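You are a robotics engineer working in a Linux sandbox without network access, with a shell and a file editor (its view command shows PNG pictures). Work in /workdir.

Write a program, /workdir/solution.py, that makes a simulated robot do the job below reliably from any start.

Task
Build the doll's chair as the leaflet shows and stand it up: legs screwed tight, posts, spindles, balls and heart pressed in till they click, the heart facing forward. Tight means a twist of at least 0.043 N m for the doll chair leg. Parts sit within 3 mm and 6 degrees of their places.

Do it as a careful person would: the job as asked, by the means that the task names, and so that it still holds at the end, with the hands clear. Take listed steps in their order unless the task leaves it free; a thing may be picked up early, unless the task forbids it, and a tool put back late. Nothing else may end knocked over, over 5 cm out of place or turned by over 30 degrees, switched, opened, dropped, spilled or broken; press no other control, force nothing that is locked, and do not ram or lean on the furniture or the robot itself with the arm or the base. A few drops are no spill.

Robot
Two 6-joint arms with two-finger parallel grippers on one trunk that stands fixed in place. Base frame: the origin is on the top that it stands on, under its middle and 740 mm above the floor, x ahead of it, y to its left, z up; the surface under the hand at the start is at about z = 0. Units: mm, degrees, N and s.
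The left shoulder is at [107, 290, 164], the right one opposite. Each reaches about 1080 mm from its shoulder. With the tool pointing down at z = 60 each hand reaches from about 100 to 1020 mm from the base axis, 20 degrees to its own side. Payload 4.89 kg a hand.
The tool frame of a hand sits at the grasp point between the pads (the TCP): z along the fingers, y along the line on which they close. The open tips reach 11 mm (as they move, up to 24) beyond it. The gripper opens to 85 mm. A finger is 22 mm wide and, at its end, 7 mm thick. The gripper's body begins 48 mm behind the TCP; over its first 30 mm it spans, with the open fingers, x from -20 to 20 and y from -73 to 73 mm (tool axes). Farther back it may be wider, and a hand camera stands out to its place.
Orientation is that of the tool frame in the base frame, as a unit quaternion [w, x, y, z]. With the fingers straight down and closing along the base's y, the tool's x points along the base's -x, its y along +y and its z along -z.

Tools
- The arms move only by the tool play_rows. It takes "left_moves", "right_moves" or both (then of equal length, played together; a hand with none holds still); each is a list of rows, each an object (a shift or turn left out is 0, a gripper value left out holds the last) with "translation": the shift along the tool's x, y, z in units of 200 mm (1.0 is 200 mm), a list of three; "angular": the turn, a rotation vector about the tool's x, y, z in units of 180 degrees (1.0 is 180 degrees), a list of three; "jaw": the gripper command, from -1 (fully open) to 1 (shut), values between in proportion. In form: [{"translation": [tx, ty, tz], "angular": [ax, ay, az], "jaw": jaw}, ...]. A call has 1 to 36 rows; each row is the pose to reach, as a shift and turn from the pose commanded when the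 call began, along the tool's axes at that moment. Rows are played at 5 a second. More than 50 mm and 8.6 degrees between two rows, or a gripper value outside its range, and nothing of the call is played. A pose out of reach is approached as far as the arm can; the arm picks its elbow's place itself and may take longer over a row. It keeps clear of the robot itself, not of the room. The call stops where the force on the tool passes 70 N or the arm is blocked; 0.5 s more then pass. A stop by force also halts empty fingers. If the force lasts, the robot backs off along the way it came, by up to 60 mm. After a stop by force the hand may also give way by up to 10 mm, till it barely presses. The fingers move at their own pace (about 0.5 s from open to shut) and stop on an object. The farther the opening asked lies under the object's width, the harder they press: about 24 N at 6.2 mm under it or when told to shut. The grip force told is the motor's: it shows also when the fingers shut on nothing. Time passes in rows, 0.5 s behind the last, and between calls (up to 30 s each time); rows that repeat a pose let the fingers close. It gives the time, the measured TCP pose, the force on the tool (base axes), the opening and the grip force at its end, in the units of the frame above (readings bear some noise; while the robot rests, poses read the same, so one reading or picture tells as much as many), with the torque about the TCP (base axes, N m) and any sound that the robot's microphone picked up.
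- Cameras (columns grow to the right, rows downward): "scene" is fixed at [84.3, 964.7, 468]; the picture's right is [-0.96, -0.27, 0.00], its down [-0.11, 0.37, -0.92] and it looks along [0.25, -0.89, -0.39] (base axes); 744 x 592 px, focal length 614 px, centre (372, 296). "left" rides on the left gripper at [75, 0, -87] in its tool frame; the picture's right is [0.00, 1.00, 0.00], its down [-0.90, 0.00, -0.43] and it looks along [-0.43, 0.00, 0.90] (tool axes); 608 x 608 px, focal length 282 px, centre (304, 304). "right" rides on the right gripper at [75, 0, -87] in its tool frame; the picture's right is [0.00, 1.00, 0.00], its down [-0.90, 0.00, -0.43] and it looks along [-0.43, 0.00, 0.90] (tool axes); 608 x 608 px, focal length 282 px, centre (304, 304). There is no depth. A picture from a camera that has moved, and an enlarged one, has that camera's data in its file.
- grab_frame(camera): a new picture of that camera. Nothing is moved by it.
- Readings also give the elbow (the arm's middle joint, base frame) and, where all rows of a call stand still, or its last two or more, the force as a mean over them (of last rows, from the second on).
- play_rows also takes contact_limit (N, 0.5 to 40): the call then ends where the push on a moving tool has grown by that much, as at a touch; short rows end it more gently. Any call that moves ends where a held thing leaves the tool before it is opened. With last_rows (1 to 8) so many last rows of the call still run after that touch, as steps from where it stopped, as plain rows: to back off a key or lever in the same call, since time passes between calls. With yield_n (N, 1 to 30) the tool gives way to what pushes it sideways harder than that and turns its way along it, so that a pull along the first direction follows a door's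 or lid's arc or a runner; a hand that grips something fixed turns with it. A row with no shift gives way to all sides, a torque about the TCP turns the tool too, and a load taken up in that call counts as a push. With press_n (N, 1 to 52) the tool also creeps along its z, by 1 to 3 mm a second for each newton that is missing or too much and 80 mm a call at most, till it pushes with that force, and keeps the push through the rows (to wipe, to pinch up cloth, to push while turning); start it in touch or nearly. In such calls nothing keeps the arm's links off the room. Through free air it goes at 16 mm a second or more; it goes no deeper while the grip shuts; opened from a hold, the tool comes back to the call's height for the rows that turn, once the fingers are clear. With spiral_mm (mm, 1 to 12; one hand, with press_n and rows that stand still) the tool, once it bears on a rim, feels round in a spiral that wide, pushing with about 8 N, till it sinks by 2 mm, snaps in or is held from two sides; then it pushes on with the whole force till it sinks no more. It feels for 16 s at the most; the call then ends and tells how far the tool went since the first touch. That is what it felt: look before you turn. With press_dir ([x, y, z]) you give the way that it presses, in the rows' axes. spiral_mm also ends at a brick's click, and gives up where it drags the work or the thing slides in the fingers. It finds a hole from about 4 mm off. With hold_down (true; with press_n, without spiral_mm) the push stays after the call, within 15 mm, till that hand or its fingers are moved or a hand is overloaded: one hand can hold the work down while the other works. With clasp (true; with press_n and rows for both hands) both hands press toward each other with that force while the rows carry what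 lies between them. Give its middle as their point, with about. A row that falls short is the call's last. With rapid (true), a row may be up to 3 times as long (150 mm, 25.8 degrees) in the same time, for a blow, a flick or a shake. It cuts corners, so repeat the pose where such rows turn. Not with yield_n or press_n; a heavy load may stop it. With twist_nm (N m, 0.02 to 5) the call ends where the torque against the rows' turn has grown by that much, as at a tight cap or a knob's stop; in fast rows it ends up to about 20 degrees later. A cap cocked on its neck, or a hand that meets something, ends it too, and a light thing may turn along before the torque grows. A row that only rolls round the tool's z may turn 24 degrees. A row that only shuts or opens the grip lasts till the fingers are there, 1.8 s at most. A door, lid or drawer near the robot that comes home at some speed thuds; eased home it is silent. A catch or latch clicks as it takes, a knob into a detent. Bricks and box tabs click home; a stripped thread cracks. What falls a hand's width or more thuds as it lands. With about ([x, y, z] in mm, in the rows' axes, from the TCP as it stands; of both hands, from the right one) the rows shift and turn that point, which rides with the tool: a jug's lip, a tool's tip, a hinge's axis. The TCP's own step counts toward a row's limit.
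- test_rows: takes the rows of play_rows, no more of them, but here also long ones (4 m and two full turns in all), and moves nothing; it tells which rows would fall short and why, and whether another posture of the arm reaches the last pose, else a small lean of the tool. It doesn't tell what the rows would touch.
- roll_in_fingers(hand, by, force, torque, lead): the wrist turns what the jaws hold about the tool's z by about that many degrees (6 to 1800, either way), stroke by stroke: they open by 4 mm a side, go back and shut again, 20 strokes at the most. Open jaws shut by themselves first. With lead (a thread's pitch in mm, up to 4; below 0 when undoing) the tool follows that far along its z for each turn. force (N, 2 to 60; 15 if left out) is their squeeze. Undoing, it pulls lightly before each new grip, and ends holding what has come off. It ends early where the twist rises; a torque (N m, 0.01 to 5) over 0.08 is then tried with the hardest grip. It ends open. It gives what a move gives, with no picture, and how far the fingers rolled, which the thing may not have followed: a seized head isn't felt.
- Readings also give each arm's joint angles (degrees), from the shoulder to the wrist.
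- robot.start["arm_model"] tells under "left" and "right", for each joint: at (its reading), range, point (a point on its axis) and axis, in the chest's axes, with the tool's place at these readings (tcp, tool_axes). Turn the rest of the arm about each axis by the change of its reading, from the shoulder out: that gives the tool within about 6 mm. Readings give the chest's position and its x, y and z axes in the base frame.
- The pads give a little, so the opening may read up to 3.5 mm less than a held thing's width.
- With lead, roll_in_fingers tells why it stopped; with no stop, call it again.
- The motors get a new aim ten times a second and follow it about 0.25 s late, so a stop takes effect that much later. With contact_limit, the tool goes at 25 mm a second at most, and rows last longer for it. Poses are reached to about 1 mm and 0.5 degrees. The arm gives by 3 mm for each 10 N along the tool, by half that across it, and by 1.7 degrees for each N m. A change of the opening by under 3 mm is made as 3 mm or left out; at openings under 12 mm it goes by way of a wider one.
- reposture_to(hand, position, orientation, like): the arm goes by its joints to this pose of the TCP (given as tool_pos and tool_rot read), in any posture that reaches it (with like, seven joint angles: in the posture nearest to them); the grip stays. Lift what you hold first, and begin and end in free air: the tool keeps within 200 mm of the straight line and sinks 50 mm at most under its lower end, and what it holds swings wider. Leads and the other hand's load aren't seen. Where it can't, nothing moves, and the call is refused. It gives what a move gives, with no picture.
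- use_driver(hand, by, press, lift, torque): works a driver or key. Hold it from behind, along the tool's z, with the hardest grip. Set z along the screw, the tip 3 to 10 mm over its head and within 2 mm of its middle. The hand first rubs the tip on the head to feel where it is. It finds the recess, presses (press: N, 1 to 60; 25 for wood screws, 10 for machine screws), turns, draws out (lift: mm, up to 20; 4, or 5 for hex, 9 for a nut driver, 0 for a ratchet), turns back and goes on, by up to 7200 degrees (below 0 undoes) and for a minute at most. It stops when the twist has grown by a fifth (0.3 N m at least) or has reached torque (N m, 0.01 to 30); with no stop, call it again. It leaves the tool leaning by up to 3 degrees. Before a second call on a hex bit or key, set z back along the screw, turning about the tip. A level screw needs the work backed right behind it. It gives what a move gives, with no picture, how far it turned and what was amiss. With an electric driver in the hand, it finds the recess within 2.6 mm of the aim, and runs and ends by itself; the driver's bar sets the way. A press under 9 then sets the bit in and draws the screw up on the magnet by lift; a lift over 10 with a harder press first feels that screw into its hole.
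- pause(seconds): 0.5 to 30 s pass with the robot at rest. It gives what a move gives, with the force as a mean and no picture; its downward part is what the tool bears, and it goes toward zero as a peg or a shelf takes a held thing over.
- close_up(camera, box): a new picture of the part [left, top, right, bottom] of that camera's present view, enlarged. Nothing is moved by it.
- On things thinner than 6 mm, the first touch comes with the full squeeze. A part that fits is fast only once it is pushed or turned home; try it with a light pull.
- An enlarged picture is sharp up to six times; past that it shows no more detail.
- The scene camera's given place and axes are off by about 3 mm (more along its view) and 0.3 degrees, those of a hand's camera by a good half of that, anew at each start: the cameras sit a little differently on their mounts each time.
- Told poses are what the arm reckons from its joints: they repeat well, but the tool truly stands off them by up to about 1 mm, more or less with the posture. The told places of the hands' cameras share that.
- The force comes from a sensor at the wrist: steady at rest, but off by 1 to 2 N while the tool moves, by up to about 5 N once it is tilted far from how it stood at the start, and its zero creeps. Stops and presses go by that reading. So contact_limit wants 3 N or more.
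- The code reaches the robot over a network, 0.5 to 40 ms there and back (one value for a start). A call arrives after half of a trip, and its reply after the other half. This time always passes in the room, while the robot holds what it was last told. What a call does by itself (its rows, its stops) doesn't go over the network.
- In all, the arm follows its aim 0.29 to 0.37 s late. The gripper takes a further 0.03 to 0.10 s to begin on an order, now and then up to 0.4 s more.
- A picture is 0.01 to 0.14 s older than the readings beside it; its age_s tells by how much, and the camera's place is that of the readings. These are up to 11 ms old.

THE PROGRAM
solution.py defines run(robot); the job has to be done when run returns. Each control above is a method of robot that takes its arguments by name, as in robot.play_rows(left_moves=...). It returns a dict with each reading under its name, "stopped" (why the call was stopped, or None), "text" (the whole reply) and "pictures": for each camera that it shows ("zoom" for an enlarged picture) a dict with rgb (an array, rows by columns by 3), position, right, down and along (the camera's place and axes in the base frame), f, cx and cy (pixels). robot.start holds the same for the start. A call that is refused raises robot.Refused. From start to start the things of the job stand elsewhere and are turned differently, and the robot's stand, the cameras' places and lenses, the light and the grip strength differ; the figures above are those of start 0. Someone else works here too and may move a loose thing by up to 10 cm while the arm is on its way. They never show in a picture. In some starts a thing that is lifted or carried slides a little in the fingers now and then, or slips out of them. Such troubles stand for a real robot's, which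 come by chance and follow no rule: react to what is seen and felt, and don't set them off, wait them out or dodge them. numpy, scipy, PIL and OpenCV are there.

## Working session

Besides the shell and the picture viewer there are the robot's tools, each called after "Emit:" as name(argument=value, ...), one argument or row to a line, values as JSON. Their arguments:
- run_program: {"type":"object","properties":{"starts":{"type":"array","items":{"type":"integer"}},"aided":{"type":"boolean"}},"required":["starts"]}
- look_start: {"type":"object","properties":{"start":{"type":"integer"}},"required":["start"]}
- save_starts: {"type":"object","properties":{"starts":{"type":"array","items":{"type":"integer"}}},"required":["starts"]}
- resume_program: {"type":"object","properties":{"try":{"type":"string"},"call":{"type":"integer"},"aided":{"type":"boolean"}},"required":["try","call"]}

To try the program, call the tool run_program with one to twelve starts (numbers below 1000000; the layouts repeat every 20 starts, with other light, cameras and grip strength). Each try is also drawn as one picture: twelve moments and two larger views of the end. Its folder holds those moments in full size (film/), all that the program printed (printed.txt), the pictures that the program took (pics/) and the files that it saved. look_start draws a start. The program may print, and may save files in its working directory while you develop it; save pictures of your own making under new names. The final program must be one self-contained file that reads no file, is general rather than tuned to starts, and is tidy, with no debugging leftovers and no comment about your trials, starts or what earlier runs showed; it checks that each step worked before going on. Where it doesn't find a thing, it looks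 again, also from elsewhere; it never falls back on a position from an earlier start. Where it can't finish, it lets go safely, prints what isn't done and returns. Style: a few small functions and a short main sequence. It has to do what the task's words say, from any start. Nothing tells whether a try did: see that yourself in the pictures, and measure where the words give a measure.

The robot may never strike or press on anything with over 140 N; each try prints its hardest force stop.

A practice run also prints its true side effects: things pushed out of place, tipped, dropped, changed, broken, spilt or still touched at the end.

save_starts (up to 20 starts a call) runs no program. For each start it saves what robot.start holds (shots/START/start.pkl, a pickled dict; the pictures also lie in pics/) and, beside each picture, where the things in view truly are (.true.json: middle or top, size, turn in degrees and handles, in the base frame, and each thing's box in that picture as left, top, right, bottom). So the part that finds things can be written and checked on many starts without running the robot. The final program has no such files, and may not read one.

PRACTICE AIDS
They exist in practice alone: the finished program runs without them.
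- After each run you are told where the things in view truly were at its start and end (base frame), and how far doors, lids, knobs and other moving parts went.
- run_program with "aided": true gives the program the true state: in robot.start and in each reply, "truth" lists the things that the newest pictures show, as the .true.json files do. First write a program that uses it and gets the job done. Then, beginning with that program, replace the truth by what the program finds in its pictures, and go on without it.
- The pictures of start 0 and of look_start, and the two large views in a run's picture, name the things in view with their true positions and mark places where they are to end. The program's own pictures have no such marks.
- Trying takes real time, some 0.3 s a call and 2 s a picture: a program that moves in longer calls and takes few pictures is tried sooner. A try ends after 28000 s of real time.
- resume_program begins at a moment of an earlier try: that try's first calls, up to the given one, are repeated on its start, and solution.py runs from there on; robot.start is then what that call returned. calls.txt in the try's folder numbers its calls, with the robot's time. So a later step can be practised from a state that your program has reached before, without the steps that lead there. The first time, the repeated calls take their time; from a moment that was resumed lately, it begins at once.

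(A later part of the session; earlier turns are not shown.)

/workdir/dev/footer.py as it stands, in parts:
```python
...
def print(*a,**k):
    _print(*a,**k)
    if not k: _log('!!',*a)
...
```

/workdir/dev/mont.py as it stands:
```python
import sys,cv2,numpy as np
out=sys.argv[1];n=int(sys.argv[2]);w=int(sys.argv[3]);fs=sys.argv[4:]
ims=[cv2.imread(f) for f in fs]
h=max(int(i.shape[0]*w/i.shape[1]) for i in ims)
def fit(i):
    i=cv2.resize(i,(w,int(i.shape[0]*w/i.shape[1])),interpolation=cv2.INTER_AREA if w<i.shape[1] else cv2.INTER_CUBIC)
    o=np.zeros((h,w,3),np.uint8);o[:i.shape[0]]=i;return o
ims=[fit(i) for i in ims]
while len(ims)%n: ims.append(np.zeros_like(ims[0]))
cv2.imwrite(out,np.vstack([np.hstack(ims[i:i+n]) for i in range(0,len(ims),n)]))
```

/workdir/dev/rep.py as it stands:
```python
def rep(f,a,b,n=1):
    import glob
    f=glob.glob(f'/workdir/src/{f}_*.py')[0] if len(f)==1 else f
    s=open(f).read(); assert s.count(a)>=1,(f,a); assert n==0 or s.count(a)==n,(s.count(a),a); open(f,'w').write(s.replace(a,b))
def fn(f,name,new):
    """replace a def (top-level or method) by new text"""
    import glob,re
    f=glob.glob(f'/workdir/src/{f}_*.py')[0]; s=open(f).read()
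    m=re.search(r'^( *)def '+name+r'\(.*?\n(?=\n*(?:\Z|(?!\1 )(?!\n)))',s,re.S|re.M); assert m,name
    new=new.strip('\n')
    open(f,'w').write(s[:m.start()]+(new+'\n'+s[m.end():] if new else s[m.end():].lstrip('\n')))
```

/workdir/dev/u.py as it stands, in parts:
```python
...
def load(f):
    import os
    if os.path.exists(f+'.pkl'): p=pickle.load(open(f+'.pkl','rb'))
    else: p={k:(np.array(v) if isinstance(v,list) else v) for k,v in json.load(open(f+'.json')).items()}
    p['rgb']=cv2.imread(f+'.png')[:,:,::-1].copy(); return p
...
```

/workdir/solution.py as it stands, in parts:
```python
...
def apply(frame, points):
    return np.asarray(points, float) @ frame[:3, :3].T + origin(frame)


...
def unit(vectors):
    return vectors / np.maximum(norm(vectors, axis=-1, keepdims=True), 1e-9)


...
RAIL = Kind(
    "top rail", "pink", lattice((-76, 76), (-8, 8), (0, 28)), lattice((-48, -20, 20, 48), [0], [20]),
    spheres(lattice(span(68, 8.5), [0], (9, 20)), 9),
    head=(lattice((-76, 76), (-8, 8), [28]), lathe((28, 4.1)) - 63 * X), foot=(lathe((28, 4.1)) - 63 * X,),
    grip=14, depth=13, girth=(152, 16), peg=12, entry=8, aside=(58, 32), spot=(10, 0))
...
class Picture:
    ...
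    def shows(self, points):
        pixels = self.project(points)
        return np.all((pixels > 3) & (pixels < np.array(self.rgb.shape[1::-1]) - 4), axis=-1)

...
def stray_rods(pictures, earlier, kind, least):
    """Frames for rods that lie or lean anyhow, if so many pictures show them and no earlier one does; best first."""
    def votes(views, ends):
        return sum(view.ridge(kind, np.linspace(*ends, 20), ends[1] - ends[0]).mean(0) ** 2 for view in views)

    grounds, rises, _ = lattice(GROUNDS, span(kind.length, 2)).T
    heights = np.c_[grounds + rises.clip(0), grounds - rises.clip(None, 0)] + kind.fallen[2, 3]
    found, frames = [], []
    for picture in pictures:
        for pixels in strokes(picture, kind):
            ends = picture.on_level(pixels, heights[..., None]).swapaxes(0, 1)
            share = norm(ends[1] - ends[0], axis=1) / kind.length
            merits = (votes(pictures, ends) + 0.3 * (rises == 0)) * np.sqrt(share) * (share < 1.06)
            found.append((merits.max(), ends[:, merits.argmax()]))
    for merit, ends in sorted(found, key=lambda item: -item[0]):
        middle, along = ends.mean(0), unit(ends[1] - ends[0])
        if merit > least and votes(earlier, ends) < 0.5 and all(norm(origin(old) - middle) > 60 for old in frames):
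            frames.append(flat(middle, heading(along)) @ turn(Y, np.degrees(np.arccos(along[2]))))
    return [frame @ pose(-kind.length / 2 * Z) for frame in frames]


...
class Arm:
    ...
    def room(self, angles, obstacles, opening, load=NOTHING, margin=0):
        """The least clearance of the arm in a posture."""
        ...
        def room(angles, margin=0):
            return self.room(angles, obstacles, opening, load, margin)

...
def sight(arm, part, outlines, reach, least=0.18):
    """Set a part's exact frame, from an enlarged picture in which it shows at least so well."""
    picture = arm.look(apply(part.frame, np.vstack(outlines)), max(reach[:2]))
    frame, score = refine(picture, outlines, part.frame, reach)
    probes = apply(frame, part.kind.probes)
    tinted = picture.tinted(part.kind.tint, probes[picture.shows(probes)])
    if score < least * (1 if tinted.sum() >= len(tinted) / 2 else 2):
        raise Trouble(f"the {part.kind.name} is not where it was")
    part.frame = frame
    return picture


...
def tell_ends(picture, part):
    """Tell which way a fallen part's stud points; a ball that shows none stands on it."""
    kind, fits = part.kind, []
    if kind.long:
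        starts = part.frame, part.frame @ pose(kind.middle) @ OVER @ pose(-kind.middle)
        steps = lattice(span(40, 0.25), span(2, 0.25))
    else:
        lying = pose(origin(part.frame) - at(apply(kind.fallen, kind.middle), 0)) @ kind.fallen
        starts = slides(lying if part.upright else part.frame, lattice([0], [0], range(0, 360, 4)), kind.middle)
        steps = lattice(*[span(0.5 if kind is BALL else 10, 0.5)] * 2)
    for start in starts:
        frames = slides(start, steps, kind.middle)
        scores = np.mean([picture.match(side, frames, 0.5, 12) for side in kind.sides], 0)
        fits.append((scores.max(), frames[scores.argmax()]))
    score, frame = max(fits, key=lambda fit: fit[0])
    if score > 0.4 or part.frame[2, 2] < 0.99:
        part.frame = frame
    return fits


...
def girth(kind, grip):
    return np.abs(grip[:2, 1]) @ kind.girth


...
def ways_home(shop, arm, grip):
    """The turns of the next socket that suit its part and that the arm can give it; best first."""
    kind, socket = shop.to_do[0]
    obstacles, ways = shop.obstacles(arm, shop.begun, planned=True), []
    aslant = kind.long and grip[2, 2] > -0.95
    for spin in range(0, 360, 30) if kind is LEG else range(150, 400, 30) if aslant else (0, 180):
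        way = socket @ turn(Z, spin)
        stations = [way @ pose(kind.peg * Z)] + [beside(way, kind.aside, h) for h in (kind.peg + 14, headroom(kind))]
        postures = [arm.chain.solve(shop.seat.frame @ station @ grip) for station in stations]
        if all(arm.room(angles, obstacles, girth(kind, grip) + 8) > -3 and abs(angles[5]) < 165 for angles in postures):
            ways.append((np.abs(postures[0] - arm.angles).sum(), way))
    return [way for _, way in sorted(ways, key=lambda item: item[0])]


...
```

```bash
cd /workdir/dev; ./lg 033_start52 48 900 150 | grep -vE "confirm . [t]"
```

```text
[48|1106] confirm l heart s=0.66 d=[1.2 0.2] r=[4.8] at [267.1 206.6] err=[0.1 -0.4] dyaw=0.5 tilt=0
[48|1106] survey 169s 317 seat [217 67]; leg [330 391]; spin [359 -55]; knob [454 371]; spin [48 148]; top [486 145]; ball [219 260]; ball [377 302]; 
[48|1106] drag 1s left [48.2 147.8 5.5] [0.9 -0.5] grip [-20. 0. 60.] [1. 0.] to [8.2 147.8 30.5] then [119.2 -83.3 4.] [0.9 -0.5]
[62|1136] ends spindle [0.53, 0.34]
[63|1136] lying spindle [116.8 -88.7 4.9] [0.87, -0.49, -0.01] err=[-1.2 -0.8 -0.4] dyaw=0.0 tilt=91
[63|1136] grip 0s right spindle [116.8 -88.7 4.9] lean 48
[74|1165] line_up r seat s=0.61 d=[1.9 -0.2] r=[-0.] at [218.1 68.7 109.] err=[0.1 1.7] dyaw=-0.0 tilt=0
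[75|1165] load r spindle s=0.55 d=[0. -1.] r=[0.] at [229.8 108.1 131.6] err=[-0.1 0.9 0.6] dyaw=0.0 tilt=1
[79|1170] load r spindle s=0.42 d=[1.6 0.7] r=[0.] at [213.2 127.2 121.1] err=[1.3 2. -0.9] dyaw=0.0 tilt=1
[104|1200] in after 25 calls, off [1.2 0.4 5.5]
[117|1220] !! Trouble: the spindle did not click.
[146|1284] confirm l ball s=0.60 d=[1.4 0.4] r=[0.] at [219.4 260.4] err=[0.4 -0.6] dyaw=0.0 tilt=0
[146|1284] ends ball [0.15, 0.02, -0.01]
[147|1284] confirm l ball s=0.60 d=[0. 0.] r=[0.] at [219.4 260.4] err=[0.4 -0.6] dyaw=0.0 tilt=0
[149|1287] confirm l ball s=0.66 d=[2.6 -1.6] r=[0.] at [376.6 302.4] err=[0.6 -0.6] dyaw=0.0 tilt=0
[149|1287] ends ball [0.12, 0.01, -0.01]
[150|1287] confirm l ball s=0.67 d=[0. 0.] r=[0.] at [376.6 302.4] err=[0.6 -0.6] dyaw=0.0 tilt=0
[152|1290] confirm l heart s=0.64 d=[-0.2 0.7] r=[4.5] at [267.6 206.6] err=[0.6 -0.4] dyaw=0.3 tilt=0
[152|1290] survey 98s 231 spin [202 138]; seat [215 68]; leg [330 389]; spin [360 -55]; knob [454 371]; top [486 144]; ball [219 260]; ball [377 302];
[152|1290] grip 0s left spindle [196.7 134.3 108.] lean 0
[154|1295] take l spindle NONE s=0.25 d=[0.8 2.2] r=[0.] at [197.9 132.4 108.] err=[-0.1 -1.6 -1.] dyaw=0.0 tilt=0
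[154|1295] !! Trouble: the spindle is not where it was.
[200|1383] ends spindle [0.4, 0.33]
[201|1383] lying spindle [189.3 106.3 258.5] [-0.01, 0.03, -1.0] err=[3.5 -8.5 12.5] dyaw=0.0 tilt=0
[205|1402] confirm l ball s=0.59 d=[1.6 0.4] r=[0.] at [219.6 260.4] err=[0.6 -0.6] dyaw=0.0 tilt=0
[205|1402] ends ball [0.13, 0.02, -0.01]
[206|1402] confirm l ball s=0.58 d=[0. 0.1] r=[0.] at [219.6 260.6] err=[0.6 -0.4] dyaw=0.0 tilt=0
[208|1405] confirm l ball s=0.65 d=[2.8 -1.5] r=[0.] at [376.8 302.5] err=[0.8 -0.5] dyaw=0.0 tilt=0
[208|1405] ends ball [0.08, 0.01, -0.01]
[209|1405] confirm l ball s=0.66 d=[-0. 0.] r=[0.] at [376.7 302.5] err=[0.7 -0.5] dyaw=0.0 tilt=0
[211|1409] confirm l heart s=0.65 d=[1.5 0.2] r=[4.5] at [267.4 206.7] err=[0.4 -0.3] dyaw=0.2 tilt=0
[211|1409] survey 125s 293 seat [215 68]; leg [330 391]; spin [359 -55]; knob [454 371]; spin [189 106]; top [486 144]; ball [220 261]; ball [377 303]
[211|1409] drag 3s left [189.3 106.3 258.5] [-0. 0. -1.] grip [30.6 0. -1.1] [-0.8 0. 0.5] to [9.3 86.3 283.5] then [420.4 202.4 137.9] [-0. -0. -1.]
[217|1424] !! Trouble: the fingers missed the spindle.
[217|1424] !! Stopped: 4 tries in a row failed. Not done: spindle, top rail, ball, ball, heart.
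```

```bash
cd /workdir/dev; ./mv 033_start52 102 117 | cut -c1-190; python3 mont.py m.jpg 4 400 ../runs/033_start52/o007[459].jpg ../runs/033_start52/o0154.jpg
```

```text
[102|1197.4] r feel_in<feel_in p=[186.8,118.1,259.5] q6=11.4 F=[-1.8,0.6,1.3] T=[-0.09,-0.03,-0.17] w=7.2 g=33.6 held err=[ 1.3 2.1 -0.6] dyaw=0.0 tilt=1
[103|1198.7] r settle<feel_in p=[187.4,120.9,259.4] q6=11.5 F=[-1.0,-0.8,2.1] T=[-0.07,0.04,-0.09] w=7.2 g=33.9 held err=[ 2.1 1.9 -0.7] dyaw=0.0 tilt=1
[104|1200.1] r touch<feel_in {3} p=[187.5,120.9,252.6] q6=11.5 F=[-1.2,-0.1,2.9] T=[-0.14,0.03,-0.12] w=7.2 g=34.0 held err=[ 2.2 1.9 -0.5] dyaw=0.0 tilt=1
[105|1201.6] r press<press_home {12} p=[187.0,121.5,250.3] q6=11.6 F=[-0.4,1.5,9.4] T=[-0.09,0.04,-0.12] w=7.2 g=33.3 held err=[ 2.9 2.9 -0.6] dyaw=0.0 tilt=1
[106|1203.0] r press<press_home {17} p=[186.8,121.4,247.0] q6=11.5 F=[-1.7,1.1,13.5] T=[-0.07,-0.09,-0.18] w=7.2 g=33.7 held err=[ 2.7 2.8 -0.9] dyaw=0.0 tilt=2
[107|1204.5] r press<press_home {21} p=[186.8,121.3,246.5] q6=11.5 F=[-2.2,1.5,20.3] T=[0.02,-0.09,-0.15] w=7.2 g=34.4 held err=[ 2.9 3.3 -1.2] dyaw=0.0 tilt=2
[108|1205.9] r press<press_home {1} p=[187.0,121.6,247.3] q6=11.5 F=[-1.2,0.2,0.2] T=[-0.03,-0.13,-0.2] w=7.2 g=33.7 held err=[ 2.8 2.9 -0.7] dyaw=0.0 tilt=2
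[109|1207.0] r release<press_home p=[187.3,121.6,248.5] q6=11.5 F=[-1.2,-0.3,2.0] T=[-0.09,0.01,-0.15] w=17.2 g=0.1 
[110|1208.4] r press_home<fit p=[186.9,121.5,280.5] q6=11.5 F=[-1.4,-0.7,1.7] T=[-0.02,-0.04,-0.14] w=17.2 g=0.1 
[111|1211.1] r press_home<fit p=[199.4,137.6,280.8] q6=11.1 F=[0.2,1.0,0.2] T=[-0.14,0.02,-0.04] w=0.0 g=27.0 
[112|1213.1] r touch<press_home {3} p=[199.5,137.9,272.0] q6=11.1 F=[0.4,0.2,1.1] T=[-0.04,0.05,-0.06] w=0.0 g=23.8 STOP
[113|1214.5] r press<press_home {20} p=[199.5,138.1,268.8] q6=11.1 F=[-0.5,1.0,17.9] T=[-0.07,0.1,-0.06] w=0.0 g=23.7 
[114|1216.0] r press<press_home {28} p=[199.5,139.0,268.2] q6=11.1 F=[-1.7,2.0,28.5] T=[-0.08,0.07,-0.07] w=0.0 g=23.8 
[115|1217.4] r press<press_home {36} p=[199.9,139.3,267.9] q6=11.1 F=[-1.7,2.4,34.6] T=[-0.07,0.11,-0.08] w=0.0 g=23.7 
[116|1218.9] r press<fit {1} p=[199.9,138.0,271.0] q6=11.0 F=[0.4,1.0,4.6] T=[-0.13,0.08,-0.08] w=0.0 g=24.1 
[117|1220.1] r let_go<fit p=[199.7,137.9,323.3] q6=11.0 F=[-0.4,0.8,-0.5] T=[-0.09,-0.06,-0.08] w=0.0 g=27.1 
```

View /workdir/dev/m.jpg

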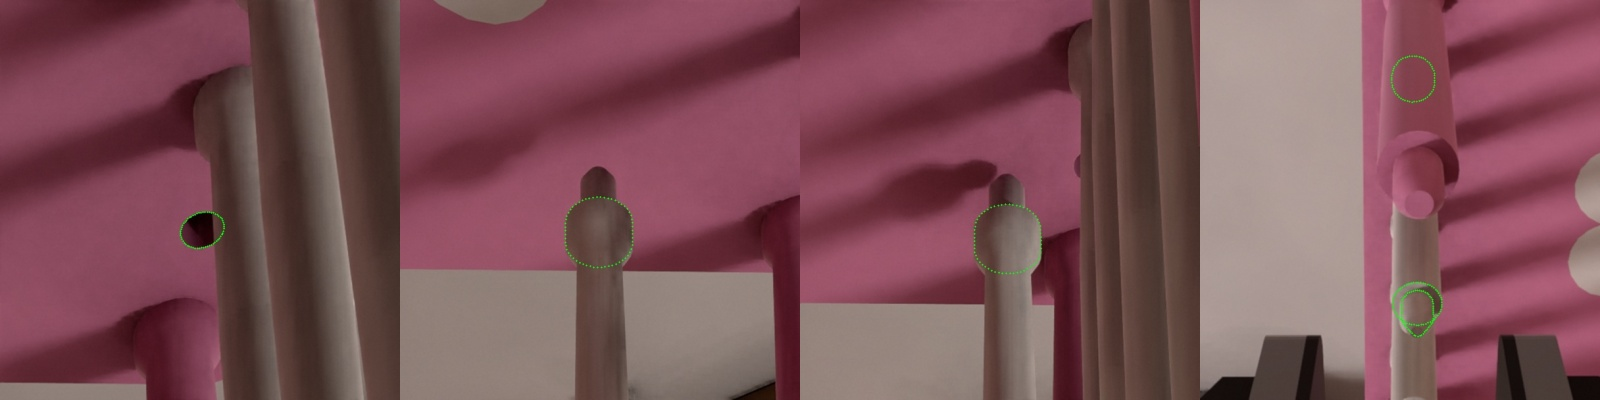

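```bash
cd /workdir/dev; ./mv 028_start52 399 403 | cut -c1-190; ./mv 030_start52 63 67; ./mv 030_start52 111 114; grep -hE "press<press_home" ../runs/02[5-8]*/moves.txt | grep snap | sed -E "s/.*'press_n': ([0-9]+).*tilt=([0-9]+)/\1 \2/" | sort | uniq -c; grep -E '^\[(10[5-7]|115)\|' ../runs/033_start52/moves.txt | cut -c1-400 | sed -E 's/.*g=//'; python3 - <<'E'
import pickle
for n in ('033_start52/z0154','033_start52/z0074'):
  for t in pickle.load(open(f'/workdir/runs/{n}.pkl','rb'))['truth']:
    if 'chair spindle' in t['name'] or 'seat' in t['name']: print(t)
E
```

```text
[399|751.8] r touch<feel_in {3} p=[146.3,68.8,232.7] q6=13.7 F=[0.2,0.6,0.2] T=[-0.06,0.02,0.01] w=7.6 g=33.4 held err=[-0.2 0.8 -0.5] dyaw=0.0 tilt=1
[400|753.3] r press<press_home {12} p=[146.0,69.3,227.1] q6=13.5 F=[-1.1,1.3,12.1] T=[0.02,0.24,-0.01] w=7.6 g=33.8 held err=[ 0.2 0.6 -0.1] dyaw=0.0 tilt=1
[401|754.7] r press<press_home {17} p=[146.2,69.4,226.3] q6=13.6 F=[-1.4,1.0,15.8] T=[-0.02,0.18,-0.01] w=7.6 g=33.8 heard: snap held err=[-0.5 0.7 0.1] dyaw=0.0 tilt=1
[402|756.2] r press<fit {1} p=[146.4,68.3,227.1] q6=13.6 F=[0.8,0.7,1.1] T=[0.02,-0.07,0.01] w=7.6 g=34.5 held err=[-0.1 0.3 -0.1] dyaw=0.0 tilt=0
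[403|757.2] r release<let_go p=[146.6,68.5,225.6] q6=13.5 F=[0.1,0.4,0.3] T=[-0.03,0.04,-0.01] w=17.2 g=0.1 
[63|909.9] l touch<feel_in {3} p=[162.1,83.8,230.9] q6=-77.7 F=[-0.3,0.2,0.3] T=[-0.01,-0.04,0.01] w=8.0 g=33.7 held err=[-0.7 -0.4 0.1] dyaw=0.0 tilt=1
[64|911.3] l press<press_home {12} p=[162.0,83.5,226.1] q6=-77.7 F=[-1.5,1.6,13.7] T=[0.16,0.12,0.02] w=8.0 g=33.5 held err=[ 0. -0.4 0.3] dyaw=0.0 tilt=2
[65|912.8] l press<press_home {17} p=[162.0,83.5,225.5] q6=-77.6 F=[-0.8,1.7,15.7] T=[0.1,0.14,0.04] w=8.0 g=33.7 heard: snap held err=[-0.8 -0.4 -0.3] dyaw=0.0 tilt=1
[66|914.2] l press<fit {1} p=[161.9,84.1,225.9] q6=-77.6 F=[0.4,-0.2,1.4] T=[-0.03,-0.02,0.02] w=8.0 g=33.5 held err=[-0.8 -0. 0.1] dyaw=0.0 tilt=0
[67|915.3] l release<let_go p=[161.9,84.1,225.9] q6=-77.6 F=[0.5,-0.1,0.7] T=[0.02,0.05,0.02] w=18.4 g=0.1 
[111|986.9] r touch<feel_in {3} p=[187.6,118.9,232.3] q6=11.3 F=[0.5,-0.3,0.0] T=[0.08,0.05,-0.02] w=7.6 g=33.8 held err=[-0.4 0.6 0.2] dyaw=0.0 tilt=1
[112|988.4] r press<press_home {12} p=[187.0,119.8,227.4] q6=11.3 F=[-0.9,0.6,11.5] T=[0.18,0.12,-0.03] w=7.6 g=34.0 held err=[-0.1 0.9 0.3] dyaw=0.0 tilt=0
[113|989.8] r press<press_home {17} p=[187.0,119.6,226.4] q6=11.3 F=[-1.5,1.1,15.9] T=[0.03,0.14,-0.04] w=7.6 g=33.9 heard: snap held err=[ 0.1 0.8 -0.7] dyaw=0.0 tilt=0
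[114|991.3] r press<fit {1} p=[187.4,119.0,227.1] q6=11.4 F=[0.4,0.5,1.2] T=[-0.01,0.05,-0.04] w=7.6 g=33.9 held err=[-0.5 0.8 -0. ] dyaw=0.0 tilt=0
     17 12 0
     34 12 1
      8 17 0
     14 17 1
      1 17 2
      1 17 4
      1 17 5
      1 21 0
33.3  held err=[ 2.9  2.9 -0.6] dyaw=0.0 tilt=1
33.7  held err=[ 2.7  2.8 -0.9] dyaw=0.0 tilt=2
34.4  held err=[ 2.9  3.3 -1.2] dyaw=0.0 tilt=2
23.7  
{'name': 'doll chair seat', 'centre': [217.0, 67.0, 109.0], 'size': [152.0, 136.0, 18.0], 'yaw': 53.0, 'tilt': 0, 'foot_top_z': [100.0, 118.0]}
{'name': 'chair spindle', 'centre': [147.0, 67.0, 177.0], 'size': [11.0, 11.0, 138.0], 'yaw': 158.0, 'tilt': 0, 'foot_top_z': [108.0, 246.0]}
{'name': 'chair spindle', 'centre': [160.0, 84.0, 177.0], 'size': [11.0, 11.0, 138.0], 'yaw': 52.0, 'tilt': 0, 'foot_top_z': [108.0, 246.0]}
{'name': 'chair spindle', 'centre': [185.0, 117.0, 177.0], 'size': [11.0, 11.0, 138.0], 'yaw': 158.0, 'tilt': 0, 'foot_top_z': [108.0, 246.0]}
{'name': 'chair spindle', 'centre': [173.0, 101.0, 177.0], 'size': [11.0, 11.0, 138.0], 'yaw': -142.0, 'tilt': 0, 'foot_top_z': [108.0, 246.0]}
{'name': 'chair spindle', 'centre': [198.0, 134.0, 178.0], 'size': [11.0, 11.0, 138.0], 'yaw': 13.0, 'tilt': 0, 'foot_top_z': [109.0, 247.0]}
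{'name': 'doll chair seat', 'centre': [218.0, 67.0, 109.0], 'size': [152.0, 136.0, 18.0], 'yaw': 51.0, 'tilt': 0, 'foot_top_z': [100.0, 118.0]}
{'name': 'chair spindle', 'centre': [149.0, 69.0, 177.0], 'size': [11.0, 11.0, 138.0], 'yaw': 156.0, 'tilt': 0, 'foot_top_z': [108.0, 246.0]}
{'name': 'chair spindle', 'centre': [162.0, 85.0, 177.0], 'size': [11.0, 11.0, 138.0], 'yaw': 50.0, 'tilt': 0, 'foot_top_z': [108.0, 246.0]}
{'name': 'chair spindle', 'centre': [188.0, 118.0, 177.0], 'size': [11.0, 11.0, 138.0], 'yaw': 156.0, 'tilt': 0, 'foot_top_z': [108.0, 246.0]}
{'name': 'chair spindle', 'centre': [175.0, 102.0, 177.0], 'size': [11.0, 11.0, 138.0], 'yaw': -144.0, 'tilt': 0, 'foot_top_z': [108.0, 246.0]}
{'name': 'chair spindle', 'centre': [230.0, 108.0, 200.0], 'size': [11.0, 11.0, 138.0], 'yaw': 18.0, 'tilt': 1, 'foot_top_z': [131.0, 269.0]}
```

```bash
cd /workdir/dev; cat > e.py <<'E'
from rep import *
rep('g','''        if all(arm.room(angles, obstacles, girth(kind, grip) + 8) > -3 and abs(angles[5]) < 165 for angles in postures):
''','''        if all(arm.room(angles, obstacles, girth(kind, grip) + play) > -3 and abs(angles[5]) < 165
               for angles, play in product(postures, (0, 8))):
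''')
rep('g',"> -3 and abs","> (2 if aslant else -3) and abs")
rep('f','''    probes = apply(frame, part.kind.probes)
    tinted = picture.tinted(part.kind.tint, probes[picture.shows(probes)])
    if score < least * (1 if tinted.sum() >= len(tinted) / 2 else 2):''','''    probes = apply(frame, part.kind.probes)
    plausible = np.any(picture.tinted(part.kind.tint, probes) | ~picture.shows(probes))
    if score < least * (1 if plausible else 2):''')
rep('d',"unit(ends[1] - ends[0])\n","unit(ends[1] - ends[0]) * (1 if ends[1, 2] > ends[0, 2] else -1)\n")
rep('f',"or part.frame[2, 2] < 0.99:","or not part.upright:",2)
E
python3 e.py; grep DONE ../runs/028_start77/log.txt | tr '\n' ' '; cat > inject.py <<'E'
# dev only
TRIES=3
_press=Arm.press
def _p(s,force):
    if s.load and s.load.kind is not RAIL: force=min(force,7)
    _press(s,force)
Arm.press=_p
_L=LEANS
_fit0=fit
def fit(shop):
    global LEANS
    LEANS=((-40,),)+_L if len(shop.seat.fitted) in (5,7,8) else _L
    _fit0(shop)
E
./mk runs/028_start77/$(cd ../runs/028_start77; ls state03[23]*| head -1); grep ^RESUME ../solution.py
```

```text
[106|204] DONE 1 real 176s [166|308] DONE 2 real 260s [225|416] DONE 3 real 348s [283|516] DONE 4 real 428s [338|659] DONE 4 real 589s [361|699] DONE 5 real 615s [383|731] DONE 6 real 639s [405|763] DONE 7 real 664s [427|798] DONE 8 real 690s [449|832] DONE 9 real 716s [472|867] DONE 10 real 743s [495|902] DONE 11 real 771s [518|939] DONE 12 real 811s [542|973] DONE 13 real 838s [564|1006] DONE 14 real 863s [587|1045] DONE 15 real 890s 1662 solution.py
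RESUME='/workdir/runs/028_start77/state0338.pkl'
```

```bash
cd /workdir && ls && ls dev src && wc -l src/* && cat dev/inject.py && cat dev/mk && cat dev/footer.py
```

```text
__pycache__
dev
pics
runs
shots
solution.py
src
start0
dev:
__pycache__
addearlier.py
aid1.py
core1.py
e.py
footer.py
inject.py
k1.py
layouts.png
layouts.py
lg
lib.py
lib0.py
m.jpg
m2.jpg
mk
mont.py
mv
o1.txt
o2.txt
rep.py
src_026
src_held
sv.py
t1.py
t10.py
t11.py
t12.py
t13.py
t14.py
t15.py
t16.py
t17.py
t18.py
t19.py
t2.py
t3.py
t4.py
t5.py
t6.py
t7.py
t8.py
t9.py
u.py

src:
a_geometry.py
b_kinematics.py
c_kit.py
d_vision.py
e_arm.py
f_find.py
g_steps.py
h_main.py
  100 src/a_geometry.py
   67 src/b_kinematics.py
  151 src/c_kit.py
  236 src/d_vision.py
  266 src/e_arm.py
  253 src/f_find.py
  426 src/g_steps.py
   60 src/h_main.py
 1559 total
# dev only
TRIES=3
_press=Arm.press
def _p(s,force):
    if s.load and s.load.kind is not RAIL: force=min(force,7)
    _press(s,force)
Arm.press=_p
_L=LEANS
_fit0=fit
def fit(shop):
    global LEANS
    LEANS=((-40,),)+_L if len(shop.seat.fitted) in (5,7,8) else _L
    _fit0(shop)
#!/bin/bash
# mk [final | resume-state-file]
cd /workdir; cat src/*.py > solution.py
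if [ "$1" != final ]; then cat dev/footer.py >> solution.py; [ -n "$1" ] && sed -i "s#^RESUME=None#RESUME='/workdir/$1'#" solution.py; fi
python3 -m py_compile solution.py && wc -l solution.py

# ======== dev logging
np.set_printoptions(precision=1,suppress=True,linewidth=200)
import time,pickle,sys,os
_D={'n':0,'truth':None,'shop':None,'t0':time.time(),'pic':0}
def _log(*a): print(f"[{_D['n']}|{_D['shop'].state['clock'] if _D['shop'] else 0:.0f}]",*a,file=open("log.txt","a"))
class _Robot:
    def __init__(s,r): s.r=r; s.start=r.start; s.Refused=r.Refused
    def __getattr__(s,name):
        def f(**k):
            r=getattr(s.r,name)(**k); _D['n']+=1
            if r.get('truth') is not None: _D['truth']=r['truth']
            if name=='close_up':
                z=r['pictures']['zoom']; pickle.dump({**{a:b for a,b in z.items() if a!='rgb'},'truth':r.get('truth'),'hand':k['camera']},open(f"z{_D['n']:04d}.pkl",'wb'))
                cv2.imwrite(f"z{_D['n']:04d}.png",z['rgb'][:,:,::-1])
            if name in('play_rows','reposture_to'):
                h='left' if 'left_moves' in k or k.get('hand')=='left' else 'right'
                extra=[l for l in r['text'].split('\n') if l and not l.startswith(('left_','right_','chest','clock','left joints','right joints'))]
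                fr=sys._getframe(1); names=[]
                while fr and len(names)<6: names.append(fr.f_code.co_name); fr=fr.f_back
                names=[n for n in names if n not in('call','play','g','move','shift')][:2]
                _D['f'].write(f"[{_D['n']}|{r['clock']}] {h[0]} {'<'.join(names)} { {a:b for a,b in k.items() if 'moves' not in a and a!='press_dir'} or ''} p={r[h+'_tool_pos']} q6={r[h+'_joint angles'][6]} F={r[h+'_ft_force']} T={r[h+'_torque']} w={r[h+'_grip_width']} g={r[h+'_grasp_force']} {' | '.join(extra)} {_inhand(r,h)}\n"); _D['f'].flush()
                if 'heard' in r['text'] or 'left the' in r['text']: _log('   ',names,[e for e in extra if 'heard' in e or 'left the' in e])
            return r
        return f
def _near(kind,frame):
    T=[t for t in _D['truth'] or [] if kind.name.split()[-1] in t['name'] and ('holder' in t['name'])==('holder' in kind.name)]
    if not T: return ''
    top={'leg':110,'post':142,'spindle':138,'top rail':28,'ball':26,'heart':38,'seat':0}.get(kind.name,20)
    c=apply(frame,top/2*Z); t=min(T,key=lambda t:norm(t['centre']-c))
    return f"err={c-t['centre']} dyaw={0 if kind.round else wrap(heading(frame[:,0])-t['yaw'],180):.1f} tilt={t['tilt']}"
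def _wrap(name,after):
    f=globals()[name]
    def g(*a,**k):
        t=time.time(); r=f(*a,**k); after(r,time.time()-t,*a,**k); return r
    globals()[name]=g
def _refined(r,dt,picture,outlines,frame,reach,*a,**k):
    _D['fit']=(r[1],origin(inv(frame)@r[0]),rotvec(inv(frame)@r[0]),r[0])
    if sys._getframe(2).f_code.co_name not in('sight','find_seat'): return
    im=picture.rgb[:,:,::-1].copy()
    for o in outlines:
        for p in picture.project(picture.rim(apply(r[0],o),60)[0]): cv2.circle(im,tuple(np.rint(p).clip(-999,2000).astype(int).tolist()),1,(0,255,0),-1)
    cv2.imwrite(f"o{_D['n']:04d}.jpg",im); pickle.dump((picture.camera,outlines,frame,reach,r),open(f"o{_D['n']:04d}.pkl",'wb'))
_wrap('refine',_refined)
_sight=sight
def sight(arm,part,outlines,*a,**k):
    r=None; kind=part.kind
    try: r=_sight(arm,part,outlines,*a,**k); return r
    finally: _log(' sight',sys._getframe(1).f_code.co_name.replace('sight_waiting',sys._getframe(2).f_code.co_name).replace('sight_',''),arm.name[0],kind.name,'NONE' if r is None else '',f"s={_D['fit'][0]:.2f} d={_D['fit'][1]} r={_D['fit'][2]} at {origin(_D['fit'][3])}",_near(kind,_D['fit'][3]))
def _inhand(r,h):
    a=getattr(_D['shop'],h)
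    if not a.load or not r.get('truth'): return ''
    tool=pose(r[h+'_tool_pos'],Rotation.from_quat(np.roll(r[h+'_tool_rot'],-1)).as_matrix())
    return 'held '+_near(a.load.kind,tool@a.hold)
def _surveyed(r,dt,shop,*a,**k):
    _log(f'survey {dt:.0f}s',len(shop.clutter),'; '.join(f"{p.kind.name[:4]} {origin(p.frame)[:2].round().astype(int)}" for p in shop.parts))
    pickle.dump((shop.clutter,[(p.kind.name,p.frame) for p in shop.parts]),open(f"survey{_D['n']}.pkl",'wb'))
_wrap('survey',_surveyed)
_wrap('calibrate',lambda r,dt,shop,arm:_log('calibrated',arm.name,np.round(origin(arm.correction),2).tolist(),np.round(rotvec(arm.correction),2).tolist()))
_wrap('least_squares',lambda r,dt,*a:_log('misfit',round(np.abs(r.fun[:-6]).max(),2),round(r.fun[:-6].std(),2)))
_wrap('choose_grip',lambda r,dt,*a,**k:_log(f'grip {dt:.0f}s',r[0].name,r[1].kind.name,origin(r[1].frame),f'lean {np.degrees(np.arccos(-r[3][2,2])):.0f}'))
_wrap('choose_stand',lambda r,dt,*a:_log(f'stand {dt:.0f}s',origin(r[0]),round(heading(r[0][:,0])),r[1][1,0]))
_wrap('choose_drag',lambda r,dt,*a:_log(f'drag {dt:.0f}s',r[0][0].name,origin(r[0][2]),r[0][2][:3,2],'grip',origin(r[0][3]),r[0][3][:3,2],'to',origin(r[1][-1]@inv(r[0][3])),'then',origin(r[2]),r[2][:3,2]))
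_wrap('tell_ends',lambda r,dt,p,part:r and _log(' ends',part.kind.name,np.round(sorted(f[0] for f in r)[::-max(1,len(r)//3)],2).tolist()))
_wrap('confirm',lambda r,dt,shop,p:p.frame[2,2]<.99 and _log(' lying',p.kind.name,origin(p.frame),np.round(p.frame[:3,2],2).tolist(),_near(p.kind,p.frame)))
_feel=feel_in
def feel_in(arm,home,*a,**k):
    n=_D['n']; r=_feel(arm,home,*a,**k); _log(f" in after {(_D['n']-n)} calls, off",origin(inv(home)@arm.load.frame)); return r
def _save(r,dt,shop,*a,**k):
    _log('DONE',len(shop.seat.fitted),f"real {time.time()-_D['t0']:.0f}s")
    pickle.dump(dict(parts=[(p.kind.name,p.frame) for p in shop.parts],n=len(shop.seat.fitted),clutter=shop.clutter,earlier=[(p.n,p.camera) for p in shop.earlier],arms=[(a.aim,a.correction) for a in shop.arms]),open(f"state{_D['n']:04d}.pkl",'wb'))
_wrap('fit',_save); _wrap('stand_up',_save)
_zoom=Arm.zoom
def _z(s,box):
    p=_zoom(s,box); p.n=f"z{_D['n']:04d}"; return p
Arm.zoom=_z
def _pic(n,cam):
    n=os.path.join(os.path.dirname(RESUME),n); d=pickle.load(open(n+'.pkl','rb')); d['rgb']=cv2.imread(n+'.png')[:,:,::-1]
    p=Picture(d,np.eye(4)); p.camera=cam; p.n=n; return p
_Shop=Shop
def Shop(robot):
    s=_D['shop']=_Shop(robot); return s
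_print=print
def print(*a,**k):
    _print(*a,**k)
    if not k: _log('!!',*a)
_run=run
RESUME=None
def run(robot):
    _D['f']=open('moves.txt','w')
    if RESUME:
        d=pickle.load(open(RESUME,'rb')); K={k.name:k for k in [*globals().values(),*HOLDERS] if isinstance(k,Kind)}
        def prepare(shop):
            for n,f in d['parts']:
                if n=='seat': shop.seat.frame=f; shop.parts.append(shop.seat)
                else: shop.parts.append(Part(K[n],f))
            shop.seat.fitted=PLAN[:d['n']]; shop.clutter=d['clutter']; shop.earlier=[_pic(*e) for e in d.get('earlier',[])]
            for a,(aim,c) in zip(shop.arms,d['arms']): a.aim,a.correction=aim if norm(rotvec(inv(aim)@a.tool))<1.5 else a.tool,c
        globals()['prepare']=prepare
        if d['n']>4 or dict(d['parts'])['seat'][2,2]>0:
            sv=survey; globals()['survey']=lambda shop,anywhere=False: anywhere and sv(shop,True)
    if os.path.exists('/workdir/dev/inject.py'): exec(open('/workdir/dev/inject.py').read(),globals())
    _run(_Robot(robot))
```

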